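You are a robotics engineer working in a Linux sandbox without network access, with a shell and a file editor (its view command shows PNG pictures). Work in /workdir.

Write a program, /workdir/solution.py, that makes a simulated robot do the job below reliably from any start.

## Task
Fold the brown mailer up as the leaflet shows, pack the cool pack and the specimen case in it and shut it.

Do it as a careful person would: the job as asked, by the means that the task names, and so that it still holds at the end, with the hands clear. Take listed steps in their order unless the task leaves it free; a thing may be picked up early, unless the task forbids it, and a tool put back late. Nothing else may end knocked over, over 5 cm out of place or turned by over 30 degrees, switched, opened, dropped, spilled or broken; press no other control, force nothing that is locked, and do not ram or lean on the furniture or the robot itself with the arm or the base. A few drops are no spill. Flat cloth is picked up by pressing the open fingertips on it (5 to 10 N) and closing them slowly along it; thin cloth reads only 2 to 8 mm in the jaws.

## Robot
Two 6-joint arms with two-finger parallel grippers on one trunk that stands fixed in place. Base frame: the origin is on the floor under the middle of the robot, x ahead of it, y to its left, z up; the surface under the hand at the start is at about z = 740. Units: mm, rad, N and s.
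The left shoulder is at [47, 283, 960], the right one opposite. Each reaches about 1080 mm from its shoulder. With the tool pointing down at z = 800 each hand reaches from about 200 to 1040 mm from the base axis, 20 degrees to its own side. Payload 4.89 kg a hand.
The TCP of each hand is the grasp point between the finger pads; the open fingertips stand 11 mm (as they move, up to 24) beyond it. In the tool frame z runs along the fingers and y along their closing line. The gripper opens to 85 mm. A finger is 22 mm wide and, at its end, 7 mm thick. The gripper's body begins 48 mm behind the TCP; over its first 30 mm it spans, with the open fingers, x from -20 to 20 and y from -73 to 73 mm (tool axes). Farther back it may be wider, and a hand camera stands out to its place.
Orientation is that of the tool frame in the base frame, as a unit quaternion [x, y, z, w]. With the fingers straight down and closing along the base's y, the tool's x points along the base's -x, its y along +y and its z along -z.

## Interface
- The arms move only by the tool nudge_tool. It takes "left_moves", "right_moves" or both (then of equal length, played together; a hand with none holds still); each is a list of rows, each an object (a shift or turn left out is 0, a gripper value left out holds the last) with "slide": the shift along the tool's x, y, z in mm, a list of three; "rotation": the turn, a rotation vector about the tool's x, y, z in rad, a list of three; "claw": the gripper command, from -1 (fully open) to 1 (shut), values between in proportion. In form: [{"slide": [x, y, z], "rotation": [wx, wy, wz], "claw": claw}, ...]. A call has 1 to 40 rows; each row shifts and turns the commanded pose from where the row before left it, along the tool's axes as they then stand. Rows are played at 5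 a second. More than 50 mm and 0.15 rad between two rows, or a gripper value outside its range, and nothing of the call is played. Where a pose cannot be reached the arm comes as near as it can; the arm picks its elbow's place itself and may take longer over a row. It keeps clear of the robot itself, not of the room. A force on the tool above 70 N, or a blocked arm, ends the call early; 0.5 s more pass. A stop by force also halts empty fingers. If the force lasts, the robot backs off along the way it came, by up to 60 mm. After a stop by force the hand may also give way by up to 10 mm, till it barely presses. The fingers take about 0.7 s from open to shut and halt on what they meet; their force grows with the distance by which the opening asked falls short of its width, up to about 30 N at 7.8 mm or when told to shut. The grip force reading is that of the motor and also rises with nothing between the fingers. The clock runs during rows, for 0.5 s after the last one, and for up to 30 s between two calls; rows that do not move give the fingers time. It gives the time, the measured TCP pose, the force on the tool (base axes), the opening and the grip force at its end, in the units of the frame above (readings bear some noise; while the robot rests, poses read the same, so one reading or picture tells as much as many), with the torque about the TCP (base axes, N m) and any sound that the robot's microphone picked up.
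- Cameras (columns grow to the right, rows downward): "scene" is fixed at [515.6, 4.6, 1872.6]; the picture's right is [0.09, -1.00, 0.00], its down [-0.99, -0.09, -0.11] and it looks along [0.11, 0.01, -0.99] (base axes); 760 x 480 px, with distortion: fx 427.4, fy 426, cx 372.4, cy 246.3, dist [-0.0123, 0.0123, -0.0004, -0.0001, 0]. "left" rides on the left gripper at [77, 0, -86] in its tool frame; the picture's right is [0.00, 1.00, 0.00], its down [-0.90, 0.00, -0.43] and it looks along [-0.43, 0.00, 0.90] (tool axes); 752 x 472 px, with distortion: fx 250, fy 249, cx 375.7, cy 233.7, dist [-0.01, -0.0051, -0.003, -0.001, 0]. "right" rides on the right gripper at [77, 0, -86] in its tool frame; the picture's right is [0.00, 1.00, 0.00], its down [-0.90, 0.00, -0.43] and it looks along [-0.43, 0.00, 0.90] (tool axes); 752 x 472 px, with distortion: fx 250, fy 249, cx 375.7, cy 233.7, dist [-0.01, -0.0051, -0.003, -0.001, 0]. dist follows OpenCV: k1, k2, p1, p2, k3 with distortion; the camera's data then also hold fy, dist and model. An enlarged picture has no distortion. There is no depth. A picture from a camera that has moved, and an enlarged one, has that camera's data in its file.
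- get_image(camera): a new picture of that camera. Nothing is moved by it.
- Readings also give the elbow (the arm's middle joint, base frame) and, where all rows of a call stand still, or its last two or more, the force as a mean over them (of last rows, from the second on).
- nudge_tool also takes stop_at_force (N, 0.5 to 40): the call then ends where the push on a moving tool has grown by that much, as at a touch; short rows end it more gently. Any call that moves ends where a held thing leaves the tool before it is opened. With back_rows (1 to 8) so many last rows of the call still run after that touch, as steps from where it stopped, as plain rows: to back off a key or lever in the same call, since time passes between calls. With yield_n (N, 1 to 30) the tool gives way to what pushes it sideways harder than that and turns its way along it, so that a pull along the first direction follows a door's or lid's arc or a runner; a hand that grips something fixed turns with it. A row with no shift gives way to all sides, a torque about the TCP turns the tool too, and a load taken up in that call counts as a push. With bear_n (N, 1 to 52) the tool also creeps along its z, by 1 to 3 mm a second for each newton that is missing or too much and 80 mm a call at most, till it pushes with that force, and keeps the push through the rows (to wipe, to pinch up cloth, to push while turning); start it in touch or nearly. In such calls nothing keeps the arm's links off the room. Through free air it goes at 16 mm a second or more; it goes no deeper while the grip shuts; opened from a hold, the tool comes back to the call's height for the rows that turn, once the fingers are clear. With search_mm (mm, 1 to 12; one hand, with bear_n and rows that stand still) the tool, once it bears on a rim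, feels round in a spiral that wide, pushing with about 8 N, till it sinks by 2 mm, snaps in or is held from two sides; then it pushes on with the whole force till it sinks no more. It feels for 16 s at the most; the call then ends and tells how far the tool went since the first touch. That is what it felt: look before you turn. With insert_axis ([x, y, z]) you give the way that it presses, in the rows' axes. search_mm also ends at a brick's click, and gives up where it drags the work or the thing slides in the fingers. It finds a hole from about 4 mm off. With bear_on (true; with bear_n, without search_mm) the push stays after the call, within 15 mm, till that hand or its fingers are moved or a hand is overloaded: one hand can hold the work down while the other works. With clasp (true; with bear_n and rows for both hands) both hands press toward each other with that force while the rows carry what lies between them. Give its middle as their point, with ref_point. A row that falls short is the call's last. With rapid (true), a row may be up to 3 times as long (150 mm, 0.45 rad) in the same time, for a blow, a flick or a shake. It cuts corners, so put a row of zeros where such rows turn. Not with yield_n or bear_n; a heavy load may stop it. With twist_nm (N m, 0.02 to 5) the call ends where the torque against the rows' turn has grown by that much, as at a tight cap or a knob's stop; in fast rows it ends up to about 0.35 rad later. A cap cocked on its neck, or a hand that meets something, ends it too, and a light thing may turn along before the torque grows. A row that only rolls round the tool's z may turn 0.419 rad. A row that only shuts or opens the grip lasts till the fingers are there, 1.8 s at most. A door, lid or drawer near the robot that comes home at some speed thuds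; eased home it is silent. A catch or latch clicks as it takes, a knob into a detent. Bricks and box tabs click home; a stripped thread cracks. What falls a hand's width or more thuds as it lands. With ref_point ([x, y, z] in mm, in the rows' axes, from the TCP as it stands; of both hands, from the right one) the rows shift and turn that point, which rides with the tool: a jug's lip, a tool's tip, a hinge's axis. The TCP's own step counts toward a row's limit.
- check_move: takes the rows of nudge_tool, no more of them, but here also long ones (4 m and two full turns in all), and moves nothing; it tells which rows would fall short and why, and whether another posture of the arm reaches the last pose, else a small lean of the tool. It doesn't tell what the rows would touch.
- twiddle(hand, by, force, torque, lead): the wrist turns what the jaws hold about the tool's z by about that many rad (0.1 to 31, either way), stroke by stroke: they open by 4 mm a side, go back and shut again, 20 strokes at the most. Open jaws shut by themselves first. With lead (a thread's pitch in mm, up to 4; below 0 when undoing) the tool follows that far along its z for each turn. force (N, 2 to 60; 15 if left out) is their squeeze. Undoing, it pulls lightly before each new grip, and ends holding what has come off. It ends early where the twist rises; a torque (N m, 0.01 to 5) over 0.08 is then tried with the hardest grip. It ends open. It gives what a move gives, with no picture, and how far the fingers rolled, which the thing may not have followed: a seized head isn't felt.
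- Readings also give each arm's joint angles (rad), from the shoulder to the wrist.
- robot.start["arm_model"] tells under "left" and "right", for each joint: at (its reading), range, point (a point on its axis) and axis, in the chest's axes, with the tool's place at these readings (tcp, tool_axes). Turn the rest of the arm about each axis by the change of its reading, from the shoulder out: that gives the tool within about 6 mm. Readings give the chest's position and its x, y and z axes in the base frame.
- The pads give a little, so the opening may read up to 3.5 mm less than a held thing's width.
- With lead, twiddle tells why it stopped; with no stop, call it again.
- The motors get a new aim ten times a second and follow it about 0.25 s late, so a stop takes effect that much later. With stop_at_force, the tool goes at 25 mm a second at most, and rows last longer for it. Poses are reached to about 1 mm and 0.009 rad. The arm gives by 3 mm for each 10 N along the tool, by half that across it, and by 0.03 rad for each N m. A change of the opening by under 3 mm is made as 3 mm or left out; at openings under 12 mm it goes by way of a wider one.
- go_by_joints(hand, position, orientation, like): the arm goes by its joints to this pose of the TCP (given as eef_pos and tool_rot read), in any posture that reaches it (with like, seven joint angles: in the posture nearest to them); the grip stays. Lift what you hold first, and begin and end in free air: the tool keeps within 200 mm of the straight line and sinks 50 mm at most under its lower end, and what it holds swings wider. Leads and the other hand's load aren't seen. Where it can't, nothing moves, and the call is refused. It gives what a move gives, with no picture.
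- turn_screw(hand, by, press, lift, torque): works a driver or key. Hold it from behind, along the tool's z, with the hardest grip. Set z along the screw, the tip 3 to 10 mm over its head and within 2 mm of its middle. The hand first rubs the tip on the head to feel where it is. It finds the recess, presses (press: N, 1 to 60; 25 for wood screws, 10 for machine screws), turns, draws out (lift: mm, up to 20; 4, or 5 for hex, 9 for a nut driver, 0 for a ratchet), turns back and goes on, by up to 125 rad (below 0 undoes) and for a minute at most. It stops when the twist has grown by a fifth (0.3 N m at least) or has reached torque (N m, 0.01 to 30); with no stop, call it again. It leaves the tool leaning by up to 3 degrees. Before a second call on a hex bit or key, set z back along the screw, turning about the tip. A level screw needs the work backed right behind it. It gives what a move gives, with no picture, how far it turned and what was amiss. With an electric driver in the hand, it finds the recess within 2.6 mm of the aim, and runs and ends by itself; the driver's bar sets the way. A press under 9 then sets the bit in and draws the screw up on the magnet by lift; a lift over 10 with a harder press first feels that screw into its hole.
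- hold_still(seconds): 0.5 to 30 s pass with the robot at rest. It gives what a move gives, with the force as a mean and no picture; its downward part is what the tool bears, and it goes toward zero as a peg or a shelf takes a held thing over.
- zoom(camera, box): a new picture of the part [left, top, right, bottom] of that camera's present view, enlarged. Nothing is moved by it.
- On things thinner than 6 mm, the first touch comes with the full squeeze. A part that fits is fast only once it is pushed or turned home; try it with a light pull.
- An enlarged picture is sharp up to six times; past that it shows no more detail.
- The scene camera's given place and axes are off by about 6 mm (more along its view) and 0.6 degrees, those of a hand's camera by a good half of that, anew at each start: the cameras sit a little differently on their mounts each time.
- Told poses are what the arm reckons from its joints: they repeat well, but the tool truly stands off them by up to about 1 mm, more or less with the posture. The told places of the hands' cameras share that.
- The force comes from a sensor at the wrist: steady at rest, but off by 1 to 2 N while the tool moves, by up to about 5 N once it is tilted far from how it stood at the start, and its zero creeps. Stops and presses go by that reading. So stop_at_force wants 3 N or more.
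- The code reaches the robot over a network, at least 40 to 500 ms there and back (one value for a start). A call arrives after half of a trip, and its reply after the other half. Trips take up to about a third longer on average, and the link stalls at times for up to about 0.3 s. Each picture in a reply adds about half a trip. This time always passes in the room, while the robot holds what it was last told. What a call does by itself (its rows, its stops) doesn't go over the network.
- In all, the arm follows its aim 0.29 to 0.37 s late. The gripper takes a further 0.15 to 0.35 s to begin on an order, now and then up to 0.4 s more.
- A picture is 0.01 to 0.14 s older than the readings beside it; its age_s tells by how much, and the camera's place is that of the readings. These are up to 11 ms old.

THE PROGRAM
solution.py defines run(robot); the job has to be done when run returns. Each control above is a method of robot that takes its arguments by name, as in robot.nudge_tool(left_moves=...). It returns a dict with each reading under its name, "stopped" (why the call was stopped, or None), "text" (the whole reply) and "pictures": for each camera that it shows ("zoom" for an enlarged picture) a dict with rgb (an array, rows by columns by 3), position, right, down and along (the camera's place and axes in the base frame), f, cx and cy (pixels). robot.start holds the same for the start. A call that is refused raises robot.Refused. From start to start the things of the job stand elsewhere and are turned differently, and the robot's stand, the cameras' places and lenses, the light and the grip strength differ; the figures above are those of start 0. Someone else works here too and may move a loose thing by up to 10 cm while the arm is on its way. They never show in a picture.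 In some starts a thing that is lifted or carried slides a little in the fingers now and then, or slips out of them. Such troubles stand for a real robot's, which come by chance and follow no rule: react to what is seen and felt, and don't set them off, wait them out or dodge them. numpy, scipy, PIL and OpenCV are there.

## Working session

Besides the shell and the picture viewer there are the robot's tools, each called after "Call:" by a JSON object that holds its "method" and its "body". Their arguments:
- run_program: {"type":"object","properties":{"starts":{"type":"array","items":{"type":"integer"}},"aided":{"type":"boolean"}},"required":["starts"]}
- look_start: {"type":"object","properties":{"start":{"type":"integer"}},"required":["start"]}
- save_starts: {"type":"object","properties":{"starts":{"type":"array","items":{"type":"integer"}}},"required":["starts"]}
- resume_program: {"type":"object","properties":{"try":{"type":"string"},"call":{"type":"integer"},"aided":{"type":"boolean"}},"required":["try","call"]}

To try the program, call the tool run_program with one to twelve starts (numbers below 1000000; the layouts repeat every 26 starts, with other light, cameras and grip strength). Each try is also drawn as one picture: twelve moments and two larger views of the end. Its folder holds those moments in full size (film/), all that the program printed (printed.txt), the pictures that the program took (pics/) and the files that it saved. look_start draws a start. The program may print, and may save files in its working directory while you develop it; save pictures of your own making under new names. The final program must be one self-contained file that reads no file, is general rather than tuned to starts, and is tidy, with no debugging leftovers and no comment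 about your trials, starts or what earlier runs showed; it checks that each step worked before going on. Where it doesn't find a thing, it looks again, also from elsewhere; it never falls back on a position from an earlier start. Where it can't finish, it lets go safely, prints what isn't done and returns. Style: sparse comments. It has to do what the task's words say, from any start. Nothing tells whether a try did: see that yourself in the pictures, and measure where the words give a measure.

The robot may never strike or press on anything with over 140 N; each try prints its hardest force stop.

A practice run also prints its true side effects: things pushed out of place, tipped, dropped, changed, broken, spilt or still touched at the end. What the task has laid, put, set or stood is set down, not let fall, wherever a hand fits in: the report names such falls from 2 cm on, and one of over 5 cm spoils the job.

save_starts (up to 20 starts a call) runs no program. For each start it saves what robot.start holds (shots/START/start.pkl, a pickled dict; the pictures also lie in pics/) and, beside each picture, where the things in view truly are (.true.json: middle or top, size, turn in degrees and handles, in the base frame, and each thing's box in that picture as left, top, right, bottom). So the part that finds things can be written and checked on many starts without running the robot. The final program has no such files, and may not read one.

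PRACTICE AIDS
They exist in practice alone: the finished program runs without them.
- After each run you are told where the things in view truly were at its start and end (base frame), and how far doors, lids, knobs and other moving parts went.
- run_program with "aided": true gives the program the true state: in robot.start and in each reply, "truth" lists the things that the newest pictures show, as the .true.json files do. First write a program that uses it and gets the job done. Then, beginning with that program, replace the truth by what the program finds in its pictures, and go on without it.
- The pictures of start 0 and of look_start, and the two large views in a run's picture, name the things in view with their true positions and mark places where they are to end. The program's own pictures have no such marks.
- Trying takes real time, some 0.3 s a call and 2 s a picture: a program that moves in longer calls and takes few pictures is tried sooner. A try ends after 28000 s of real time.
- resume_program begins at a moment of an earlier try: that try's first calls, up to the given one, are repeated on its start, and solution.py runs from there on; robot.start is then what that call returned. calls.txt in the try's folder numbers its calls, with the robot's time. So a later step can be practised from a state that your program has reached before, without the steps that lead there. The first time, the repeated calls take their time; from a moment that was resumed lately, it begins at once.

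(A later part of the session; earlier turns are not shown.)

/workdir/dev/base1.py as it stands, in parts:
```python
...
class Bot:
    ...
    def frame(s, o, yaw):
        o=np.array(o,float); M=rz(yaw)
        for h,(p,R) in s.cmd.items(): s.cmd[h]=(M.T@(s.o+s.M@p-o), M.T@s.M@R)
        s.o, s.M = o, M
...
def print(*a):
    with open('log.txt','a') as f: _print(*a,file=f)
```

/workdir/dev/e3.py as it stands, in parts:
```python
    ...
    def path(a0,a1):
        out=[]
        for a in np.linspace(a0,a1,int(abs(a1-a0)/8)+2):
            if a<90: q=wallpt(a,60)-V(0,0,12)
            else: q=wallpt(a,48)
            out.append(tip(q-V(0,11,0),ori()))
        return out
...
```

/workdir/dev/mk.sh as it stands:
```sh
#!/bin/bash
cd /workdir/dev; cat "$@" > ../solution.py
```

```bash
cd /workdir/dev
cat > core.py <<'E'
"""Folds a roll-end mailer, packs a cool pack and a specimen case in it and shuts it."""
from collections import namedtuple

import cv2
import numpy as np
from scipy.optimize import least_squares
from scipy.spatial.transform import Rotation

# The mailer's frame: origin on the table under the middle of its floor, x to the right,
# y toward the lid, z up. A hand is +1 (right) or -1 (left). Lengths in mm, angles in degrees.
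RIGHT, LEFT = 1, -1
NAME = {RIGHT: "right", LEFT: "left"}
TABLE_Z = 740.0
DOWN = np.array([[0.0, -1, 0], [-1, 0, 0], [0, 0, -1]])
Pose = namedtuple("Pose", "tip rot gap")


class Failed(Exception):
    pass


def vec(*a):
    return np.array(a, float)


def unit(v):
    return np.asarray(v, float) / np.linalg.norm(v)


def sin(a):
    return np.sin(np.radians(a))


def cos(a):
    return np.cos(np.radians(a))


def wrap(a):
    return (a + 180) % 360 - 180


def turn(axis, a):
    return Rotation.from_euler(axis, a, degrees=True).as_matrix()


def steps(a, b, size):
    return np.linspace(a, b, int(np.ceil(abs(b - a) / size)) + 1)


def tip_length(gap):
    """How far the fingertips stand beyond the TCP at this opening."""
    return np.sqrt(57.5 ** 2 - (gap / 2 - 5.5) ** 2) - 33.2


def pose(hand, x, y, z, yaw=0, out=0, back=0, gap=0):
    """Fingertips at a point, the hand turned by yaw and leant outward and back; mirrored for the left."""
    rot = turn("y", hand * out) @ turn("x", -back) @ turn("z", hand * yaw) @ DOWN
    return Pose(vec(hand * x, y, z), rot, gap)


def shifted(p, x=0, y=0, z=0, gap=None):
    return Pose(p.tip + vec(x, y, z), p.rot, p.gap if gap is None else gap)


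class Rig:
    """Moves the hands through poses given in the mailer's frame."""

    def __init__(self, robot):
        self.robot = robot
        self.last = robot.start
        self.origin, self.yaw = vec(650, 0, TABLE_Z), -90.0
        self.aim, self.gap = {}, {}
        for hand in NAME:
            self.gap[hand] = min(85.0, self.read(hand, "finger_gap"))
            self.sync(hand)

    @property
    def axes(self):
        return turn("z", self.yaw)

    def set_frame(self, x, y, yaw):
        self.origin, self.yaw = vec(x, y, TABLE_Z), yaw

    def to_base(self, p):
        return self.origin + np.asarray(p, float) @ self.axes.T

    def to_frame(self, p):
        return (np.asarray(p, float) - self.origin) @ self.axes

    def read(self, hand, what):
        return self.last[f"{NAME[hand]}_{what}"]

    def measured(self, hand):
        return vec(*self.read(hand, "eef_pos")), Rotation.from_quat(self.read(hand, "tool_rot")).as_matrix()

    def sync(self, hand):
        self.aim[hand] = self.measured(hand)

    def _in_frame(self, tcp, rot, gap):
        return Pose(self.to_frame(tcp + rot[:, 2] * tip_length(gap)), self.axes.T @ rot, gap)

    def now(self, hand):
        """The commanded pose."""
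        return self._in_frame(*self.aim[hand], self.gap[hand])

    def tip(self, hand):
        """Where the fingertips are measured to be."""
        return self._in_frame(*self.measured(hand), self.read(hand, "finger_gap")).tip

    def force(self, hand):
        return vec(*self.read(hand, "force")) @ self.axes

    def _sample(self, hand, path, step, swing):
        out, a = [], self.now(hand)
        for b in path:
            rotvec = Rotation.from_matrix(a.rot.T @ b.rot).as_rotvec()
            n = max(1, np.linalg.norm(b.tip - a.tip) / step, np.degrees(np.linalg.norm(rotvec)) / swing,
                    abs(b.gap - a.gap) / 15)
            n = int(np.ceil(n - 1e-6))
            for t in np.arange(1, n + 1) / n:
                out.append(Pose(a.tip + t * (b.tip - a.tip), a.rot @ Rotation.from_rotvec(t * rotvec).as_matrix(),
                                a.gap + t * (b.gap - a.gap)))
            a = b
        return out

    def _row(self, hand, p):
        rot = self.axes @ p.rot
        tcp = self.to_base(p.tip) - rot[:, 2] * tip_length(p.gap)
        was, was_rot = self.aim[hand]
        row = {"slide": (was_rot.T @ (tcp - was)).tolist(),
               "rotation": Rotation.from_matrix(was_rot.T @ rot).as_rotvec().tolist()}
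        if abs(p.gap - self.gap[hand]) > 1e-6:
            row["claw"] = float(np.clip(1 - p.gap / 42.5, -1, 1))
        self.aim[hand], self.gap[hand] = (tcp, rot), p.gap
        return row

    def move(self, paths, step=38, swing=8, **options):
        """Plays {hand: [poses]}; tells whether it ran to its end."""
        samples = {hand: self._sample(hand, path, step, swing) for hand, path in paths.items()}
        count = max(map(len, samples.values()))
        for first in range(0, count, 40):
            rows = {f"{NAME[hand]}_moves": [self._row(hand, poses[min(i, len(poses) - 1)])
                                            for i in range(first, min(count, first + 40))]
                    for hand, poses in samples.items()}
            self.last = self.robot.nudge_tool(**rows, **options)
            if self.last["stopped"]:
                for hand in paths:
                    self.sync(hand)
                return False
        return True

    def error(self, hand):
        (a, a_rot), (b, b_rot) = self.aim[hand], self.measured(hand)
        return np.linalg.norm(a - b), np.degrees(Rotation.from_matrix(a_rot.T @ b_rot).magnitude())

    def work(self, hand, path, step=8, swing=8):
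        """A move in touch with something."""
        if not self.move({hand: path}, step, swing):
            raise Failed(f"the {NAME[hand]} hand was stopped: {self.last['stopped']}")

    def travel(self, paths, step=38):
        """A move that ends in free air, exactly at the last pose."""
        for _ in range(3):
            if not self.move(paths, step):
                raise Failed(f"a hand was stopped on its way: {self.last['stopped']}")
            paths = {hand: path[-1:] for hand, path in paths.items()
                     if self.error(hand)[0] > 1.5 or self.error(hand)[1] > 1.0}
            if not paths:
                return
            for hand in paths:
                self.sync(hand)
        if any(np.linalg.norm(self.tip(hand) - path[-1].tip) > 4 for hand, path in paths.items()):
            raise Failed("a pose is out of reach")

    def touch(self, hand, shift, force=4):
        """Goes on by shift till it touches; tells whether it did."""
        return not self.move({hand: [shifted(self.now(hand), *shift)]}, step=2, stop_at_force=force)

    def hold(self, hand, force, lean=(0, 0)):
        """Presses down, a little along lean, and keeps pressing while the other hand works."""
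        p = self.now(hand)
        axis = p.rot.T @ unit([*lean, -1])
        self.move({hand: [p] * 5}, bear_n=force, bear_on=True, insert_axis=axis.tolist())
        self.sync(hand)

    def rest(self, seconds=0.6):
        self.last = self.robot.hold_still(seconds=seconds)

    def picture(self, camera):
        return self.robot.get_image(camera=camera)["pictures"][camera]


E
cat > dbg.py <<'E'
np.set_printoptions(precision=1, suppress=True, linewidth=200)
import time
T0=time.time()
def log(*a):
    with open('log.txt','a') as f: print(*a,file=f)
class Counter:
    def __init__(s,r): s._r=r; s.n=0; s.start=r.start; s.Refused=r.Refused
    def __getattr__(s,k):
        f=getattr(s._r,k)
        def g(**kw):
            s.n+=1; r=f(**kw)
            ex=[l[:150] for l in r['text'].split('\n') if not l.startswith(('left_','right_','chest','time_s','left joints','right joints'))]
            ex=[l for l in ex if l and 'as much as was asked' not in l and k not in('get_image','zoom')]
            if ex: log('   #',s.n,k,ex)
            return r
        return g
def short(k): return ''.join(w[0] for w in k.split()) if k!='lid' else k
def show(rig,tag=''):
    log(f'[{rig.robot.n}]',tag,'t',rig.last['time_s'],' | '.join(f"{NAME[h][0]} {rig.tip(h)} F{rig.force(h)} g{rig.read(h,'finger_gap')}" for h in (LEFT,RIGHT)))
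def truth(rig,cam='scene',tag='',quiet=False):
    r=rig.robot.get_image(camera=cam)
    T={t['name'].replace('brown mailer ',''): t for t in r['truth']}
    m=T.get('brown mailer')
    if not quiet: log(f'[{rig.robot.n}]   ',tag,cam,(rig.to_frame(m['centre']),m['yaw'],m['tilt']) if m else '',' '.join(f"{short(k)}={v['now']}" for k,v in T.items() if 'now' in v and abs(v['now'])>0.9))
    return T
def true_pose(T):
    m=T['brown mailer']; c=np.array(m['centre'][:2]); yaw=m['yaw']
    for part in ('inner wall','outer wall'):
        a,b=T.get('left '+part),T.get('right '+part)
        if a and b and (part=='outer wall' or abs(a['now'])+abs(b['now'])<1):
            d=np.array(b['pivot'])-np.array(a['pivot']); yaw=np.degrees(np.arctan2(d[1],d[0]))
            c=(c+(np.array(b['pivot'])+np.array(a['pivot']))[:2])/3; break
    return c[0],c[1],yaw
E
cat > stages.py <<'E'
def park_pose(hand, gap=0):
    return pose(hand, 330, -40, 260, gap=gap)


PIVOT = vec(0, 50, 0)


def drag(rig, now, goal):
    """Slides the flat blank with both hands from one (x, y, yaw) to another, 90 degrees at most."""
    by = wrap(goal[2] - now[2])
    start, end = (vec(p[0], p[1], TABLE_Z) + turn("z", p[2]) @ PIVOT for p in (now, goal))
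    rig.set_frame(start[0], start[1], -90)
    way = rig.to_frame(end)

    def at(hand, t, z):
        a = by * (t - 0.5)
        rot = turn("z", a) @ pose(hand, 0, 0, 0, out=15).rot
        return Pose(t * way + turn("z", a) @ vec(hand * 112, 0, z), rot, 0)

    rig.travel({hand: [at(hand, 0, 120), at(hand, 0, 12)] for hand in NAME})
    rig.move({hand: [at(hand, 0, 0)] for hand in NAME}, step=4)
    show(rig,'pressed')
    n = int(max(abs(by) / 5, np.linalg.norm(way) / 15)) + 1
    rig.move({hand: [at(hand, t, 0) for t in np.arange(1, n + 1) / n] for hand in NAME})
    show(rig,'dragged')
    rig.travel({hand: [at(hand, 1, 120)] for hand in NAME})


def front_face(angle, radius):
    """(y, z) of a point on the front wall's outer face."""
    return -61.5 - radius * cos(angle) - 1.5 * sin(angle), 1.5 + radius * sin(angle) - 1.5 * cos(angle)


def push_front(angle):
    y, z = front_face(angle, 60 if angle < 90 else 48)
    return pose(RIGHT, 30, y - 11 + (1.8 if angle < 90 else 0.5), z - 12 * (angle < 90))


def fold_front_wall(rig):
    rig.travel({LEFT: [pose(LEFT, 20, 30, 90, out=35, back=10), pose(LEFT, 20, 30, 12, out=35, back=10)],
                RIGHT: [pose(RIGHT, 30, -142, 90), pose(RIGHT, 30, -142, 8)]})
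    rig.hold(LEFT, 40, (0, -0.35))
    rig.work(RIGHT, [pose(RIGHT, 30, -142, 0)], step=4)
    if not rig.touch(RIGHT, (0, 20, 0)):
        raise Failed("the front wall's edge was not felt")
    edge = rig.now(RIGHT)
    show(rig,'edge')
    rig.work(RIGHT, [shifted(edge, y=8)], step=2)
    rig.work(RIGHT, [shifted(edge, y=60.5 - 52.5 * cos(a), z=56.5 * sin(a)) for a in steps(4, 48, 4)], step=6)
    show(rig,'lifted')
    rig.work(RIGHT, [pose(RIGHT, 30, -145, 45), pose(RIGHT, 30, -145, 8)], step=15)
    rig.work(RIGHT, [push_front(a) for a in steps(20, 135, 8)], step=10)
    show(rig,'over'); truth(rig,'right')
    rig.work(RIGHT, [push_front(a) for a in steps(125, 60, 10)], step=12)
    rig.travel({RIGHT: [pose(RIGHT, 30, -115, 110)], LEFT: [shifted(rig.now(LEFT), z=60)]})


def lid_point(angle, radius, x, outside=0):
    """A point in the plane of the back wall and the lid."""
    return vec(x, 61.5 + radius * cos(angle) + outside * sin(angle), 1.5 + radius * sin(angle) - outside * cos(angle))


def fork(angle, depth=22, gap=36):
    """The right hand's open fingers round the flap's side edge, the one behind touching it."""
    along = vec(-sin(55), 0, -cos(55))
    normal = vec(0, -sin(angle), cos(angle))
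    across = unit(normal - along * (normal @ along))
    side = np.cross(across, along)
    if side @ vec(0, cos(angle), sin(angle)) < 0:
        across, side = -across, -side
    tip = lid_point(angle, 205, 83, 1.5) + along * depth + across * np.sign(across @ normal) * gap / 2
    return Pose(tip, np.column_stack([side, across, along]), gap)


def fold_back_wall(rig):
    def edge_pose(x, z):
        return pose(RIGHT, x, 264, z, yaw=90, back=-20)

    rig.travel({LEFT: [pose(LEFT, 0, 35, 70, out=35), pose(LEFT, 0, 35, 12, out=35)],
                RIGHT: [pose(RIGHT, 150, 60, 130, yaw=45), edge_pose(104, 60), edge_pose(104, 10)]})
    rig.hold(LEFT, 42, (0.1, 0))
    rig.work(RIGHT, [edge_pose(104, 2)], step=4)
    if not rig.touch(RIGHT, (-20, 0, 0), 3):
        raise Failed("the flap's edge was not felt")
    edge = rig.now(RIGHT)
    show(rig,'edge')
    rig.work(RIGHT, [shifted(edge, x=-3)], step=2)
    show(rig,'pre')
    for aa in (steps(2,10,2),steps(12,24,2),steps(26,38,2)):
        rig.work(RIGHT, [shifted(edge, -3, 198 * cos(a + 2) - 198, 198 * sin(a)) for a in aa], step=8)
        show(rig,'lifted'); truth(rig,'right')
    rig.travel({RIGHT: [shifted(rig.now(RIGHT), x=90)], LEFT: [shifted(rig.now(LEFT), z=70)]})
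    truth(rig)
    rig.travel({LEFT: [pose(LEFT, 150, -25, 90, out=45), pose(LEFT, 150, -25, 14, out=45)],
                RIGHT: [shifted(fork(12), x=60, z=30)]})
    rig.hold(LEFT, 40)
    rig.work(RIGHT, [shifted(fork(9), x=40), fork(9)], step=12)
    for aa in (steps(14,40,5),steps(45,90,5),steps(95,125,5),[130,135],[140]):
        rig.work(RIGHT, [fork(a) for a in aa], step=20)
        show(rig,f'fork {aa[-1]}'); truth(rig)
    rig.work(RIGHT, [fork(a) for a in steps(135, 72, 5)], step=20)
    rig.travel({RIGHT: [shifted(fork(72), x=70, z=30)], LEFT: [shifted(rig.now(LEFT), z=70)]})
    truth(rig)


E
cat > main_dev.py <<'E'
def relocate(rig,cam='scene'):
    p=true_pose(truth(rig,cam,quiet=True)); rig.set_frame(*p); log(f'[{rig.robot.n}] pose',np.array(p)); return p
def run(robot):
    rig=Rig(Counter(robot))
    try:
        rig.travel({h:[park_pose(h)] for h in NAME})
        p=relocate(rig)
        drag(rig,p,(650,0,-150))
        p=relocate(rig)
        drag(rig,p,(640,0,-90))
        p=relocate(rig)
        fold_front_wall(rig)
        p=relocate(rig)
        fold_back_wall(rig)
    except Failed as e:
        log('FAILED',e); show(rig)
    log('real',time.time()-T0)
E
./mk.sh core.py dbg.py stages.py main_dev.py; cat > last.sh <<'E'
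#!/bin/bash
cd /workdir; d=$(ls -d runs/* | tail -1); echo $d; cat $d/log.txt; tail -5 $d/printed.txt | cut -c1-300
E
chmod +x last.sh
```

```text
(no output)
```

Call:
{"method": "run_program", "body": {"starts": [0], "aided": true}}

```text
start 0: the program ran to its end; ended at 64 s after 43 calls; force stops 0; side effects: none; picture: runs/011_start0/film.png
truly, at the start (base frame, mm): brown mailer middle [743.0, 31.0, 741.0], turned -96.0 degrees; cool pack middle [784.0, 419.0, 749.0], turned -119.0 degrees; brown mailer inside top [747.0, 31.0, 743.0], turned -96.0 degrees; specimen case middle [597.0, -372.0, 749.0], turned -109.0 degrees; brown mailer right inner wall middle [723.0, -164.0, 741.0], turned to 0.0 degrees (shut 90.0, open 0.0); brown mailer right wall top middle [726.0, -131.0, 741.0], turned to 0.0 degrees (shut 90.0, open 0.0); brown mailer right outer wall middle [730.0, -97.0, 741.0], turned to 0.0 degrees (shut 90.0, open 0.0); brown mailer right front ear middle [640.0, -81.0, 741.0], turned to -0.0 degrees (shut 90.0, open 0.0); brown mailer right back ear middle [820.0, -100.0, 741.0], turned to 0.0 degrees (shut 90.0, open 0.0); brown mailer left front ear middle [665.0, 162.0, 741.0], turned to -0.0 degrees (shut 90.0, open 0.0); brown mailer right lid wing middle [914.0, -97.0, 741.0], turned to 0.0 degrees (shut 90.0, open 0.0); brown mailer left inner wall middle [763.0, 226.0, 741.0], turned to 0.0 degrees (shut 90.0, open 0.0); brown mailer left wall top middle [760.0, 193.0, 741.0], turned to 0.0 degrees (shut 90.0, open 0.0); brown mailer front wall middle [652.0, 40.0, 741.0], turned to 0.0 degrees (shut 90.0, open 0.0); brown mailer left outer wall middle [756.0, 159.0, 741.0], turned to 0.0 degrees (shut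 90.0, open 0.0); brown mailer back wall middle [835.0, 21.0, 741.0], turned to -0.0 degrees (shut 90.0, open 0.0)
truly, at the end (base frame, mm): brown mailer middle [664.0, 4.0, 741.0], turned -100.0 degrees; cool pack middle [784.0, 419.0, 749.0], turned -119.0 degrees; brown mailer inside top [668.0, 4.0, 743.0], turned -100.0 degrees; specimen case middle [597.0, -372.0, 749.0], turned -109.0 degrees; brown mailer left wall top middle [693.0, 165.0, 742.0], turned to 0.1 degrees (shut 90.0, open 0.0); brown mailer left inner wall middle [699.0, 197.0, 742.0], turned to 0.0 degrees (shut 90.0, open 0.0); brown mailer left outer wall middle [687.0, 131.0, 742.0], turned to 0.0 degrees (shut 90.0, open 0.0); brown mailer left front ear middle [614.0, 137.0, 768.0], turned to -0.0 degrees (shut 90.0, open 0.0); brown mailer right lid wing middle [826.0, -136.0, 742.0], turned to 0.2 degrees (shut 90.0, open 0.0); brown mailer left back ear middle [775.0, 109.0, 742.0], turned to 0.1 degrees (shut 90.0, open 0.0); brown mailer tuck flap middle [929.0, -43.0, 742.0], turned to 0.2 degrees (shut 90.0, open 0.0); brown mailer front wall middle [592.0, 17.0, 769.0], turned to 67.3 degrees (shut 90.0, open 0.0); brown mailer lid middle [844.0, -28.0, 742.0], turned to -0.3 degrees (shut 90.0, open 0.0); brown mailer right back ear middle [732.0, -132.0, 742.0], turned to 0.0 degrees (shut 90.0, open 0.0); brown mailer back wall middle [755.0, -12.0, 742.0], turned to 0.2 degrees (shut 90.0, open 0.0); brown mailer left lid wing middle [864.0, 80.0, 742.0], turned to 0.0 degrees (shut 90.0, open 0.0)
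truly, parts that move: brown mailer right inner wall turns from 90 (shut) to 0 (open) degrees: 0 at the start, 0 to 0 on the way, 0 at the end; brown mailer right wall top turns from 90 (shut) to 0 (open) degrees: 0 at the start, 0 to 0.2 on the way, 0.2 at the end; brown mailer right outer wall turns from 90 (shut) to 0 (open) degrees: 0 at the start, 0 to 0.1 on the way, 0 at the end; brown mailer right front ear turns from 90 (shut) to 0 (open) degrees: -0 at the start, -0 to -0 on the way, -0 at the end; brown mailer right back ear turns from 90 (shut) to 0 (open) degrees: 0 at the start, 0 to 0 on the way, 0 at the end; brown mailer left front ear turns from 90 (shut) to 0 (open) degrees: -0 at the start, -0 to -0 on the way, -0 at the end; brown mailer right lid wing turns from 90 (shut) to 0 (open) degrees: 0 at the start, 0 to 0.2 on the way, 0.2 at the end; brown mailer left inner wall turns from 90 (shut) to 0 (open) degrees: 0 at the start, 0 to 0 on the way, 0 at the end
```

```bash
/workdir/dev/last.sh
```

```text
runs/011_start0
[2] pose [743.   31.  -95.9]
[4] pressed t 6.4 l [-100.4  -50.5    4.1] F[-0.9 -1.7  9. ] g0.0 | r [99.1 51.3  3.6] F[ 0.5 -1.6  5.5] g0.0
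[5] dragged t 9.2 l [-31.9 -65.4   3.8] F[-4.4  1.4  8.1] g0.0 | r [ 168.6 -166.6    3.5] F[-0.8  3.6  6.3] g0.0
[7] pose [ 703.7   -8.3 -115.9]
[9] pressed t 13.9 l [-108.9   25.5    3.9] F[-0.7 -0.3  7.1] g0.0 | r [108.5 -24.9   3.4] F[ 0.4 -1.5  6.2] g0.0
[10] dragged t 15.7 l [-138.8  -81.2    4.1] F[0.5 4.  6.8] g0.0 | r [ 78.9 -32.3   3.8] F[4.  1.4 6.6] g0.0
[13] pose [ 665.7    4.  -100.9]
[17] edge t 25.2 l [-19.5  28.9   5.3] F[ 3.1 10.6 39.1] g0.0 | r [  30.2 -133.9    0.8] F[ 0.3  0.2 -0.5] g0.0
[19] lifted t 29.7 l [-19.8  29.1   5.3] F[ 1.7 12.4 37.8] g0.0 | r [  31.  -112.7   45.3] F[  3.8 -15.3   9.3] g0.0
[21] over t 35.5 l [-19.8  29.    5.3] F[ 2.2 10.9 38.6] g0.0 | r [ 29.8 -39.7  36.7] F[-1.1 -4.1  1.7] g0.0
[22]     right (array([-0.1,  0.3,  1. ]), -100.0, 0) fw=134.0
[26] pose [ 663.7    4.7 -100.3]
[30] edge t 49.1 l [ 0.8 35.8  4.5] F[-5.5 -9.9 41.6] g0.0 | r [ 93.6 263.2   2.7] F[ 0.1  0.1 -0.2] g0.0
[31] pre t 50.1 l [ 0.9 36.   4.5] F[-5.3 -9.3 41.8] g0.0 | r [ 93.1 263.2   2.3] F[ 5.8  0.4 -0.3] g0.0
[32] lifted t 51.7 l [ 0.9 36.1  4.5] F[-5.8 -9.  41.6] g0.0 | r [ 92.8 259.6  36.8] F[ 4.   2.  -1.3] g0.0
[33]     right (array([0.6, 0.4, 1. ]), -100.0, 0) bw=6.3 fw=67.3 lid=4.9
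[34] lifted t 53.9 l [ 0.9 36.1  4.5] F[-5.4 -8.6 41.4] g0.0 | r [ 90.8 243.7  83.2] F[-0.3  0.2 -0.8] g0.0
[35]     right (array([0.6, 0.4, 1. ]), -100.0, 0) fw=67.3
[36] lifted t 56.0 l [ 1.  36.2  4.5] F[-5.3 -8.4 41.7] g0.0 | r [ 90.5 217.4 124.6] F[-0.2  0.3 -0.6] g0.0
[37]     right (array([0.6, 0.4, 1. ]), -100.0, 0) fw=67.3
[40]     scene (array([0.6, 0.4, 1. ]), -100.0, 0) fw=67.3
   # 41 nudge_tool ['right hand out of reach, approached as far as the arm can: row 14 (row 14: joint 6 at its end (1 is at the shoulder); short by 6.0 mm and 0.122 rad)']
   # 42 nudge_tool ['right hand out of reach, approached as far as the arm can: row 1 (row 1: joint 6 at its end (1 is at the shoulder); short by 6.0 mm and 0.14 rad)']
   # 43 nudge_tool ['right hand out of reach, approached as far as the arm can: row 1 (row 1: joint 6 at its end (1 is at the shoulder); short by 6.0 mm and 0.14 rad)']
FAILED a pose is out of reach
[43]  t 64.2 l [-149.7  -25.7   13.8] F[-1.4  2.1 -0.1] g0.0 | r [116.5 255.2  77.9] F[-0.   0.7 -2.3] g36.1
real 153.73500227928162
```

```bash
cd /workdir; cat dev/core.py
```

```text
"""Folds a roll-end mailer, packs a cool pack and a specimen case in it and shuts it."""
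from collections import namedtuple

import cv2
import numpy as np
from scipy.optimize import least_squares
from scipy.spatial.transform import Rotation

# The mailer's frame: origin on the table under the middle of its floor, x to the right,
# y toward the lid, z up. A hand is +1 (right) or -1 (left). Lengths in mm, angles in degrees.
RIGHT, LEFT = 1, -1
NAME = {RIGHT: "right", LEFT: "left"}
TABLE_Z = 740.0
DOWN = np.array([[0.0, -1, 0], [-1, 0, 0], [0, 0, -1]])
Pose = namedtuple("Pose", "tip rot gap")


class Failed(Exception):
    pass


def vec(*a):
    return np.array(a, float)


def unit(v):
    return np.asarray(v, float) / np.linalg.norm(v)


def sin(a):
    return np.sin(np.radians(a))


def cos(a):
    return np.cos(np.radians(a))


def wrap(a):
    return (a + 180) % 360 - 180


def turn(axis, a):
    return Rotation.from_euler(axis, a, degrees=True).as_matrix()


def steps(a, b, size):
    return np.linspace(a, b, int(np.ceil(abs(b - a) / size)) + 1)


def tip_length(gap):
    """How far the fingertips stand beyond the TCP at this opening."""
    return np.sqrt(57.5 ** 2 - (gap / 2 - 5.5) ** 2) - 33.2


def pose(hand, x, y, z, yaw=0, out=0, back=0, gap=0):
    """Fingertips at a point, the hand turned by yaw and leant outward and back; mirrored for the left."""
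    rot = turn("y", hand * out) @ turn("x", -back) @ turn("z", hand * yaw) @ DOWN
    return Pose(vec(hand * x, y, z), rot, gap)


def shifted(p, x=0, y=0, z=0, gap=None):
    return Pose(p.tip + vec(x, y, z), p.rot, p.gap if gap is None else gap)


class Rig:
    """Moves the hands through poses given in the mailer's frame."""

    def __init__(self, robot):
        self.robot = robot
        self.last = robot.start
        self.origin, self.yaw = vec(650, 0, TABLE_Z), -90.0
        self.aim, self.gap = {}, {}
        for hand in NAME:
            self.gap[hand] = min(85.0, self.read(hand, "finger_gap"))
            self.sync(hand)

    @property
    def axes(self):
        return turn("z", self.yaw)

    def set_frame(self, x, y, yaw):
        self.origin, self.yaw = vec(x, y, TABLE_Z), yaw

    def to_base(self, p):
        return self.origin + np.asarray(p, float) @ self.axes.T

    def to_frame(self, p):
        return (np.asarray(p, float) - self.origin) @ self.axes

    def read(self, hand, what):
        return self.last[f"{NAME[hand]}_{what}"]

    def measured(self, hand):
        return vec(*self.read(hand, "eef_pos")), Rotation.from_quat(self.read(hand, "tool_rot")).as_matrix()

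    def sync(self, hand):
        self.aim[hand] = self.measured(hand)

    def _in_frame(self, tcp, rot, gap):
        return Pose(self.to_frame(tcp + rot[:, 2] * tip_length(gap)), self.axes.T @ rot, gap)

    def now(self, hand):
        """The commanded pose."""
        return self._in_frame(*self.aim[hand], self.gap[hand])

    def tip(self, hand):
        """Where the fingertips are measured to be."""
        return self._in_frame(*self.measured(hand), self.read(hand, "finger_gap")).tip

    def force(self, hand):
        return vec(*self.read(hand, "force")) @ self.axes

    def _sample(self, hand, path, step, swing):
        out, a = [], self.now(hand)
        for b in path:
            rotvec = Rotation.from_matrix(a.rot.T @ b.rot).as_rotvec()
            n = max(1, np.linalg.norm(b.tip - a.tip) / step, np.degrees(np.linalg.norm(rotvec)) / swing,
                    abs(b.gap - a.gap) / 15)
            n = int(np.ceil(n - 1e-6))
            for t in np.arange(1, n + 1) / n:
                out.append(Pose(a.tip + t * (b.tip - a.tip), a.rot @ Rotation.from_rotvec(t * rotvec).as_matrix(),
                                a.gap + t * (b.gap - a.gap)))
            a = b
        return out

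    def _row(self, hand, p):
        rot = self.axes @ p.rot
        tcp = self.to_base(p.tip) - rot[:, 2] * tip_length(p.gap)
        was, was_rot = self.aim[hand]
        row = {"slide": (was_rot.T @ (tcp - was)).tolist(),
               "rotation": Rotation.from_matrix(was_rot.T @ rot).as_rotvec().tolist()}
        if abs(p.gap - self.gap[hand]) > 1e-6:
            row["claw"] = float(np.clip(1 - p.gap / 42.5, -1, 1))
        self.aim[hand], self.gap[hand] = (tcp, rot), p.gap
        return row

    def move(self, paths, step=38, swing=8, **options):
        """Plays {hand: [poses]}; tells whether it ran to its end."""
        samples = {hand: self._sample(hand, path, step, swing) for hand, path in paths.items()}
        count = max(map(len, samples.values()))
        for first in range(0, count, 40):
            rows = {f"{NAME[hand]}_moves": [self._row(hand, poses[min(i, len(poses) - 1)])
                                            for i in range(first, min(count, first + 40))]
                    for hand, poses in samples.items()}
            self.last = self.robot.nudge_tool(**rows, **options)
            if self.last["stopped"]:
                for hand in paths:
                    self.sync(hand)
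                return False
        return True

    def error(self, hand):
        (a, a_rot), (b, b_rot) = self.aim[hand], self.measured(hand)
        return np.linalg.norm(a - b), np.degrees(Rotation.from_matrix(a_rot.T @ b_rot).magnitude())

    def work(self, hand, path, step=8, swing=8):
        """A move in touch with something."""
        if not self.move({hand: path}, step, swing):
            raise Failed(f"the {NAME[hand]} hand was stopped: {self.last['stopped']}")

    def travel(self, paths, step=38):
        """A move that ends in free air, exactly at the last pose."""
        for _ in range(3):
            if not self.move(paths, step):
                raise Failed(f"a hand was stopped on its way: {self.last['stopped']}")
            paths = {hand: path[-1:] for hand, path in paths.items()
                     if self.error(hand)[0] > 1.5 or self.error(hand)[1] > 1.0}
            if not paths:
                return
            for hand in paths:
                self.sync(hand)
        if any(np.linalg.norm(self.tip(hand) - path[-1].tip) > 4 for hand, path in paths.items()):
            raise Failed("a pose is out of reach")

    def touch(self, hand, shift, force=4):
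        """Goes on by shift till it touches; tells whether it did."""
        return not self.move({hand: [shifted(self.now(hand), *shift)]}, step=2, stop_at_force=force)

    def hold(self, hand, force, lean=(0, 0)):
        """Presses down, a little along lean, and keeps pressing while the other hand works."""
        p = self.now(hand)
        axis = p.rot.T @ unit([*lean, -1])
        self.move({hand: [p] * 5}, bear_n=force, bear_on=True, insert_axis=axis.tolist())
        self.sync(hand)

    def rest(self, seconds=0.6):
        self.last = self.robot.hold_still(seconds=seconds)

    def picture(self, camera):
        return self.robot.get_image(camera=camera)["pictures"][camera]
```

```bash
cd /workdir/dev; cat dbg.py stages.py main_dev.py; cat mk.sh last.sh; ls; ls ../runs
```

```text
np.set_printoptions(precision=1, suppress=True, linewidth=200)
import time
T0=time.time()
def log(*a):
    with open('log.txt','a') as f: print(*a,file=f)
class Counter:
    def __init__(s,r): s._r=r; s.n=0; s.start=r.start; s.Refused=r.Refused
    def __getattr__(s,k):
        f=getattr(s._r,k)
        def g(**kw):
            s.n+=1; r=f(**kw)
            ex=[l[:150] for l in r['text'].split('\n') if not l.startswith(('left_','right_','chest','time_s','left joints','right joints'))]
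            ex=[l for l in ex if l and 'as much as was asked' not in l and k not in('get_image','zoom')]
            if ex: log('   #',s.n,k,ex)
            return r
        return g
def short(k): return ''.join(w[0] for w in k.split()) if k!='lid' else k
def show(rig,tag=''):
    log(f'[{rig.robot.n}]',tag,'t',rig.last['time_s'],' | '.join(f"{NAME[h][0]} {rig.tip(h)} F{rig.force(h)} g{rig.read(h,'finger_gap')}" for h in (LEFT,RIGHT)))
def truth(rig,cam='scene',tag='',quiet=False):
    r=rig.robot.get_image(camera=cam)
    T={t['name'].replace('brown mailer ',''): t for t in r['truth']}
    m=T.get('brown mailer')
    if not quiet: log(f'[{rig.robot.n}]   ',tag,cam,(rig.to_frame(m['centre']),m['yaw'],m['tilt']) if m else '',' '.join(f"{short(k)}={v['now']}" for k,v in T.items() if 'now' in v and abs(v['now'])>0.9))
    return T
def true_pose(T):
    m=T['brown mailer']; c=np.array(m['centre'][:2]); yaw=m['yaw']
    for part in ('inner wall','outer wall'):
        a,b=T.get('left '+part),T.get('right '+part)
        if a and b and (part=='outer wall' or abs(a['now'])+abs(b['now'])<1):
            d=np.array(b['pivot'])-np.array(a['pivot']); yaw=np.degrees(np.arctan2(d[1],d[0]))
            c=(c+(np.array(b['pivot'])+np.array(a['pivot']))[:2])/3; break
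    return c[0],c[1],yaw
def park_pose(hand, gap=0):
    return pose(hand, 330, -40, 260, gap=gap)


PIVOT = vec(0, 50, 0)


def drag(rig, now, goal):
    """Slides the flat blank with both hands from one (x, y, yaw) to another, 90 degrees at most."""
    by = wrap(goal[2] - now[2])
    start, end = (vec(p[0], p[1], TABLE_Z) + turn("z", p[2]) @ PIVOT for p in (now, goal))
    rig.set_frame(start[0], start[1], -90)
    way = rig.to_frame(end)

    def at(hand, t, z):
        a = by * (t - 0.5)
        rot = turn("z", a) @ pose(hand, 0, 0, 0, out=15).rot
        return Pose(t * way + turn("z", a) @ vec(hand * 112, 0, z), rot, 0)

    rig.travel({hand: [at(hand, 0, 120), at(hand, 0, 12)] for hand in NAME})
    rig.move({hand: [at(hand, 0, 0)] for hand in NAME}, step=4)
    show(rig,'pressed')
    n = int(max(abs(by) / 5, np.linalg.norm(way) / 15)) + 1
    rig.move({hand: [at(hand, t, 0) for t in np.arange(1, n + 1) / n] for hand in NAME})
    show(rig,'dragged')
    rig.travel({hand: [at(hand, 1, 120)] for hand in NAME})


def front_face(angle, radius):
    """(y, z) of a point on the front wall's outer face."""
    return -61.5 - radius * cos(angle) - 1.5 * sin(angle), 1.5 + radius * sin(angle) - 1.5 * cos(angle)


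def push_front(angle):
    y, z = front_face(angle, 60 if angle < 90 else 48)
    return pose(RIGHT, 30, y - 11 + (1.8 if angle < 90 else 0.5), z - 12 * (angle < 90))


def fold_front_wall(rig):
    rig.travel({LEFT: [pose(LEFT, 20, 30, 90, out=35, back=10), pose(LEFT, 20, 30, 12, out=35, back=10)],
                RIGHT: [pose(RIGHT, 30, -142, 90), pose(RIGHT, 30, -142, 8)]})
    rig.hold(LEFT, 40, (0, -0.35))
    rig.work(RIGHT, [pose(RIGHT, 30, -142, 0)], step=4)
    if not rig.touch(RIGHT, (0, 20, 0)):
        raise Failed("the front wall's edge was not felt")
    edge = rig.now(RIGHT)
    show(rig,'edge')
    rig.work(RIGHT, [shifted(edge, y=8)], step=2)
    rig.work(RIGHT, [shifted(edge, y=60.5 - 52.5 * cos(a), z=56.5 * sin(a)) for a in steps(4, 48, 4)], step=6)
    show(rig,'lifted')
    rig.work(RIGHT, [pose(RIGHT, 30, -145, 45), pose(RIGHT, 30, -145, 8)], step=15)
    rig.work(RIGHT, [push_front(a) for a in steps(20, 135, 8)], step=10)
    show(rig,'over'); truth(rig,'right')
    rig.work(RIGHT, [push_front(a) for a in steps(125, 60, 10)], step=12)
    rig.travel({RIGHT: [pose(RIGHT, 30, -115, 110)], LEFT: [shifted(rig.now(LEFT), z=60)]})


def lid_point(angle, radius, x, outside=0):
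    """A point in the plane of the back wall and the lid."""
    return vec(x, 61.5 + radius * cos(angle) + outside * sin(angle), 1.5 + radius * sin(angle) - outside * cos(angle))


def fork(angle, depth=22, gap=36):
    """The right hand's open fingers round the flap's side edge, the one behind touching it."""
    along = vec(-sin(55), 0, -cos(55))
    normal = vec(0, -sin(angle), cos(angle))
    across = unit(normal - along * (normal @ along))
    side = np.cross(across, along)
    if side @ vec(0, cos(angle), sin(angle)) < 0:
        across, side = -across, -side
    tip = lid_point(angle, 205, 83, 1.5) + along * depth + across * np.sign(across @ normal) * gap / 2
    return Pose(tip, np.column_stack([side, across, along]), gap)


def fold_back_wall(rig):
    def edge_pose(x, z):
        return pose(RIGHT, x, 264, z, yaw=90, back=-20)

    rig.travel({LEFT: [pose(LEFT, 0, 35, 70, out=35), pose(LEFT, 0, 35, 12, out=35)],
                RIGHT: [pose(RIGHT, 150, 60, 130, yaw=45), edge_pose(104, 60), edge_pose(104, 10)]})
    rig.hold(LEFT, 42, (0.1, 0))
    rig.work(RIGHT, [edge_pose(104, 2)], step=4)
    if not rig.touch(RIGHT, (-20, 0, 0), 3):
        raise Failed("the flap's edge was not felt")
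    edge = rig.now(RIGHT)
    show(rig,'edge')
    rig.work(RIGHT, [shifted(edge, x=-3)], step=2)
    show(rig,'pre')
    for aa in (steps(2,10,2),steps(12,24,2),steps(26,38,2)):
        rig.work(RIGHT, [shifted(edge, -3, 198 * cos(a + 2) - 198, 198 * sin(a)) for a in aa], step=8)
        show(rig,'lifted'); truth(rig,'right')
    rig.travel({RIGHT: [shifted(rig.now(RIGHT), x=90)], LEFT: [shifted(rig.now(LEFT), z=70)]})
    truth(rig)
    rig.travel({LEFT: [pose(LEFT, 150, -25, 90, out=45), pose(LEFT, 150, -25, 14, out=45)],
                RIGHT: [shifted(fork(12), x=60, z=30)]})
    rig.hold(LEFT, 40)
    rig.work(RIGHT, [shifted(fork(9), x=40), fork(9)], step=12)
    for aa in (steps(14,40,5),steps(45,90,5),steps(95,125,5),[130,135],[140]):
        rig.work(RIGHT, [fork(a) for a in aa], step=20)
        show(rig,f'fork {aa[-1]}'); truth(rig)
    rig.work(RIGHT, [fork(a) for a in steps(135, 72, 5)], step=20)
    rig.travel({RIGHT: [shifted(fork(72), x=70, z=30)], LEFT: [shifted(rig.now(LEFT), z=70)]})
    truth(rig)


def relocate(rig,cam='scene'):
    p=true_pose(truth(rig,cam,quiet=True)); rig.set_frame(*p); log(f'[{rig.robot.n}] pose',np.array(p)); return p
def run(robot):
    rig=Rig(Counter(robot))
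    try:
        rig.travel({h:[park_pose(h)] for h in NAME})
        p=relocate(rig)
        drag(rig,p,(650,0,-150))
        p=relocate(rig)
        drag(rig,p,(640,0,-90))
        p=relocate(rig)
        fold_front_wall(rig)
        p=relocate(rig)
        fold_back_wall(rig)
    except Failed as e:
        log('FAILED',e); show(rig)
    log('real',time.time()-T0)
#!/bin/bash
cd /workdir/dev; cat "$@" > ../solution.py
#!/bin/bash
cd /workdir; d=$(ls -d runs/* | tail -1); echo $d; cat $d/log.txt; tail -5 $d/printed.txt | cut -c1-300
base0.py
base1.py
core.py
dbg.py
e1.py
e2.py
e3.py
last.sh
main_dev.py
mk.sh
rect.py
sheet.py
stages.py
002_start0
003_start0
004_start0
005_start0
006_start0
007_start0
008_start0
009_start0
010_start0
011_start0
```

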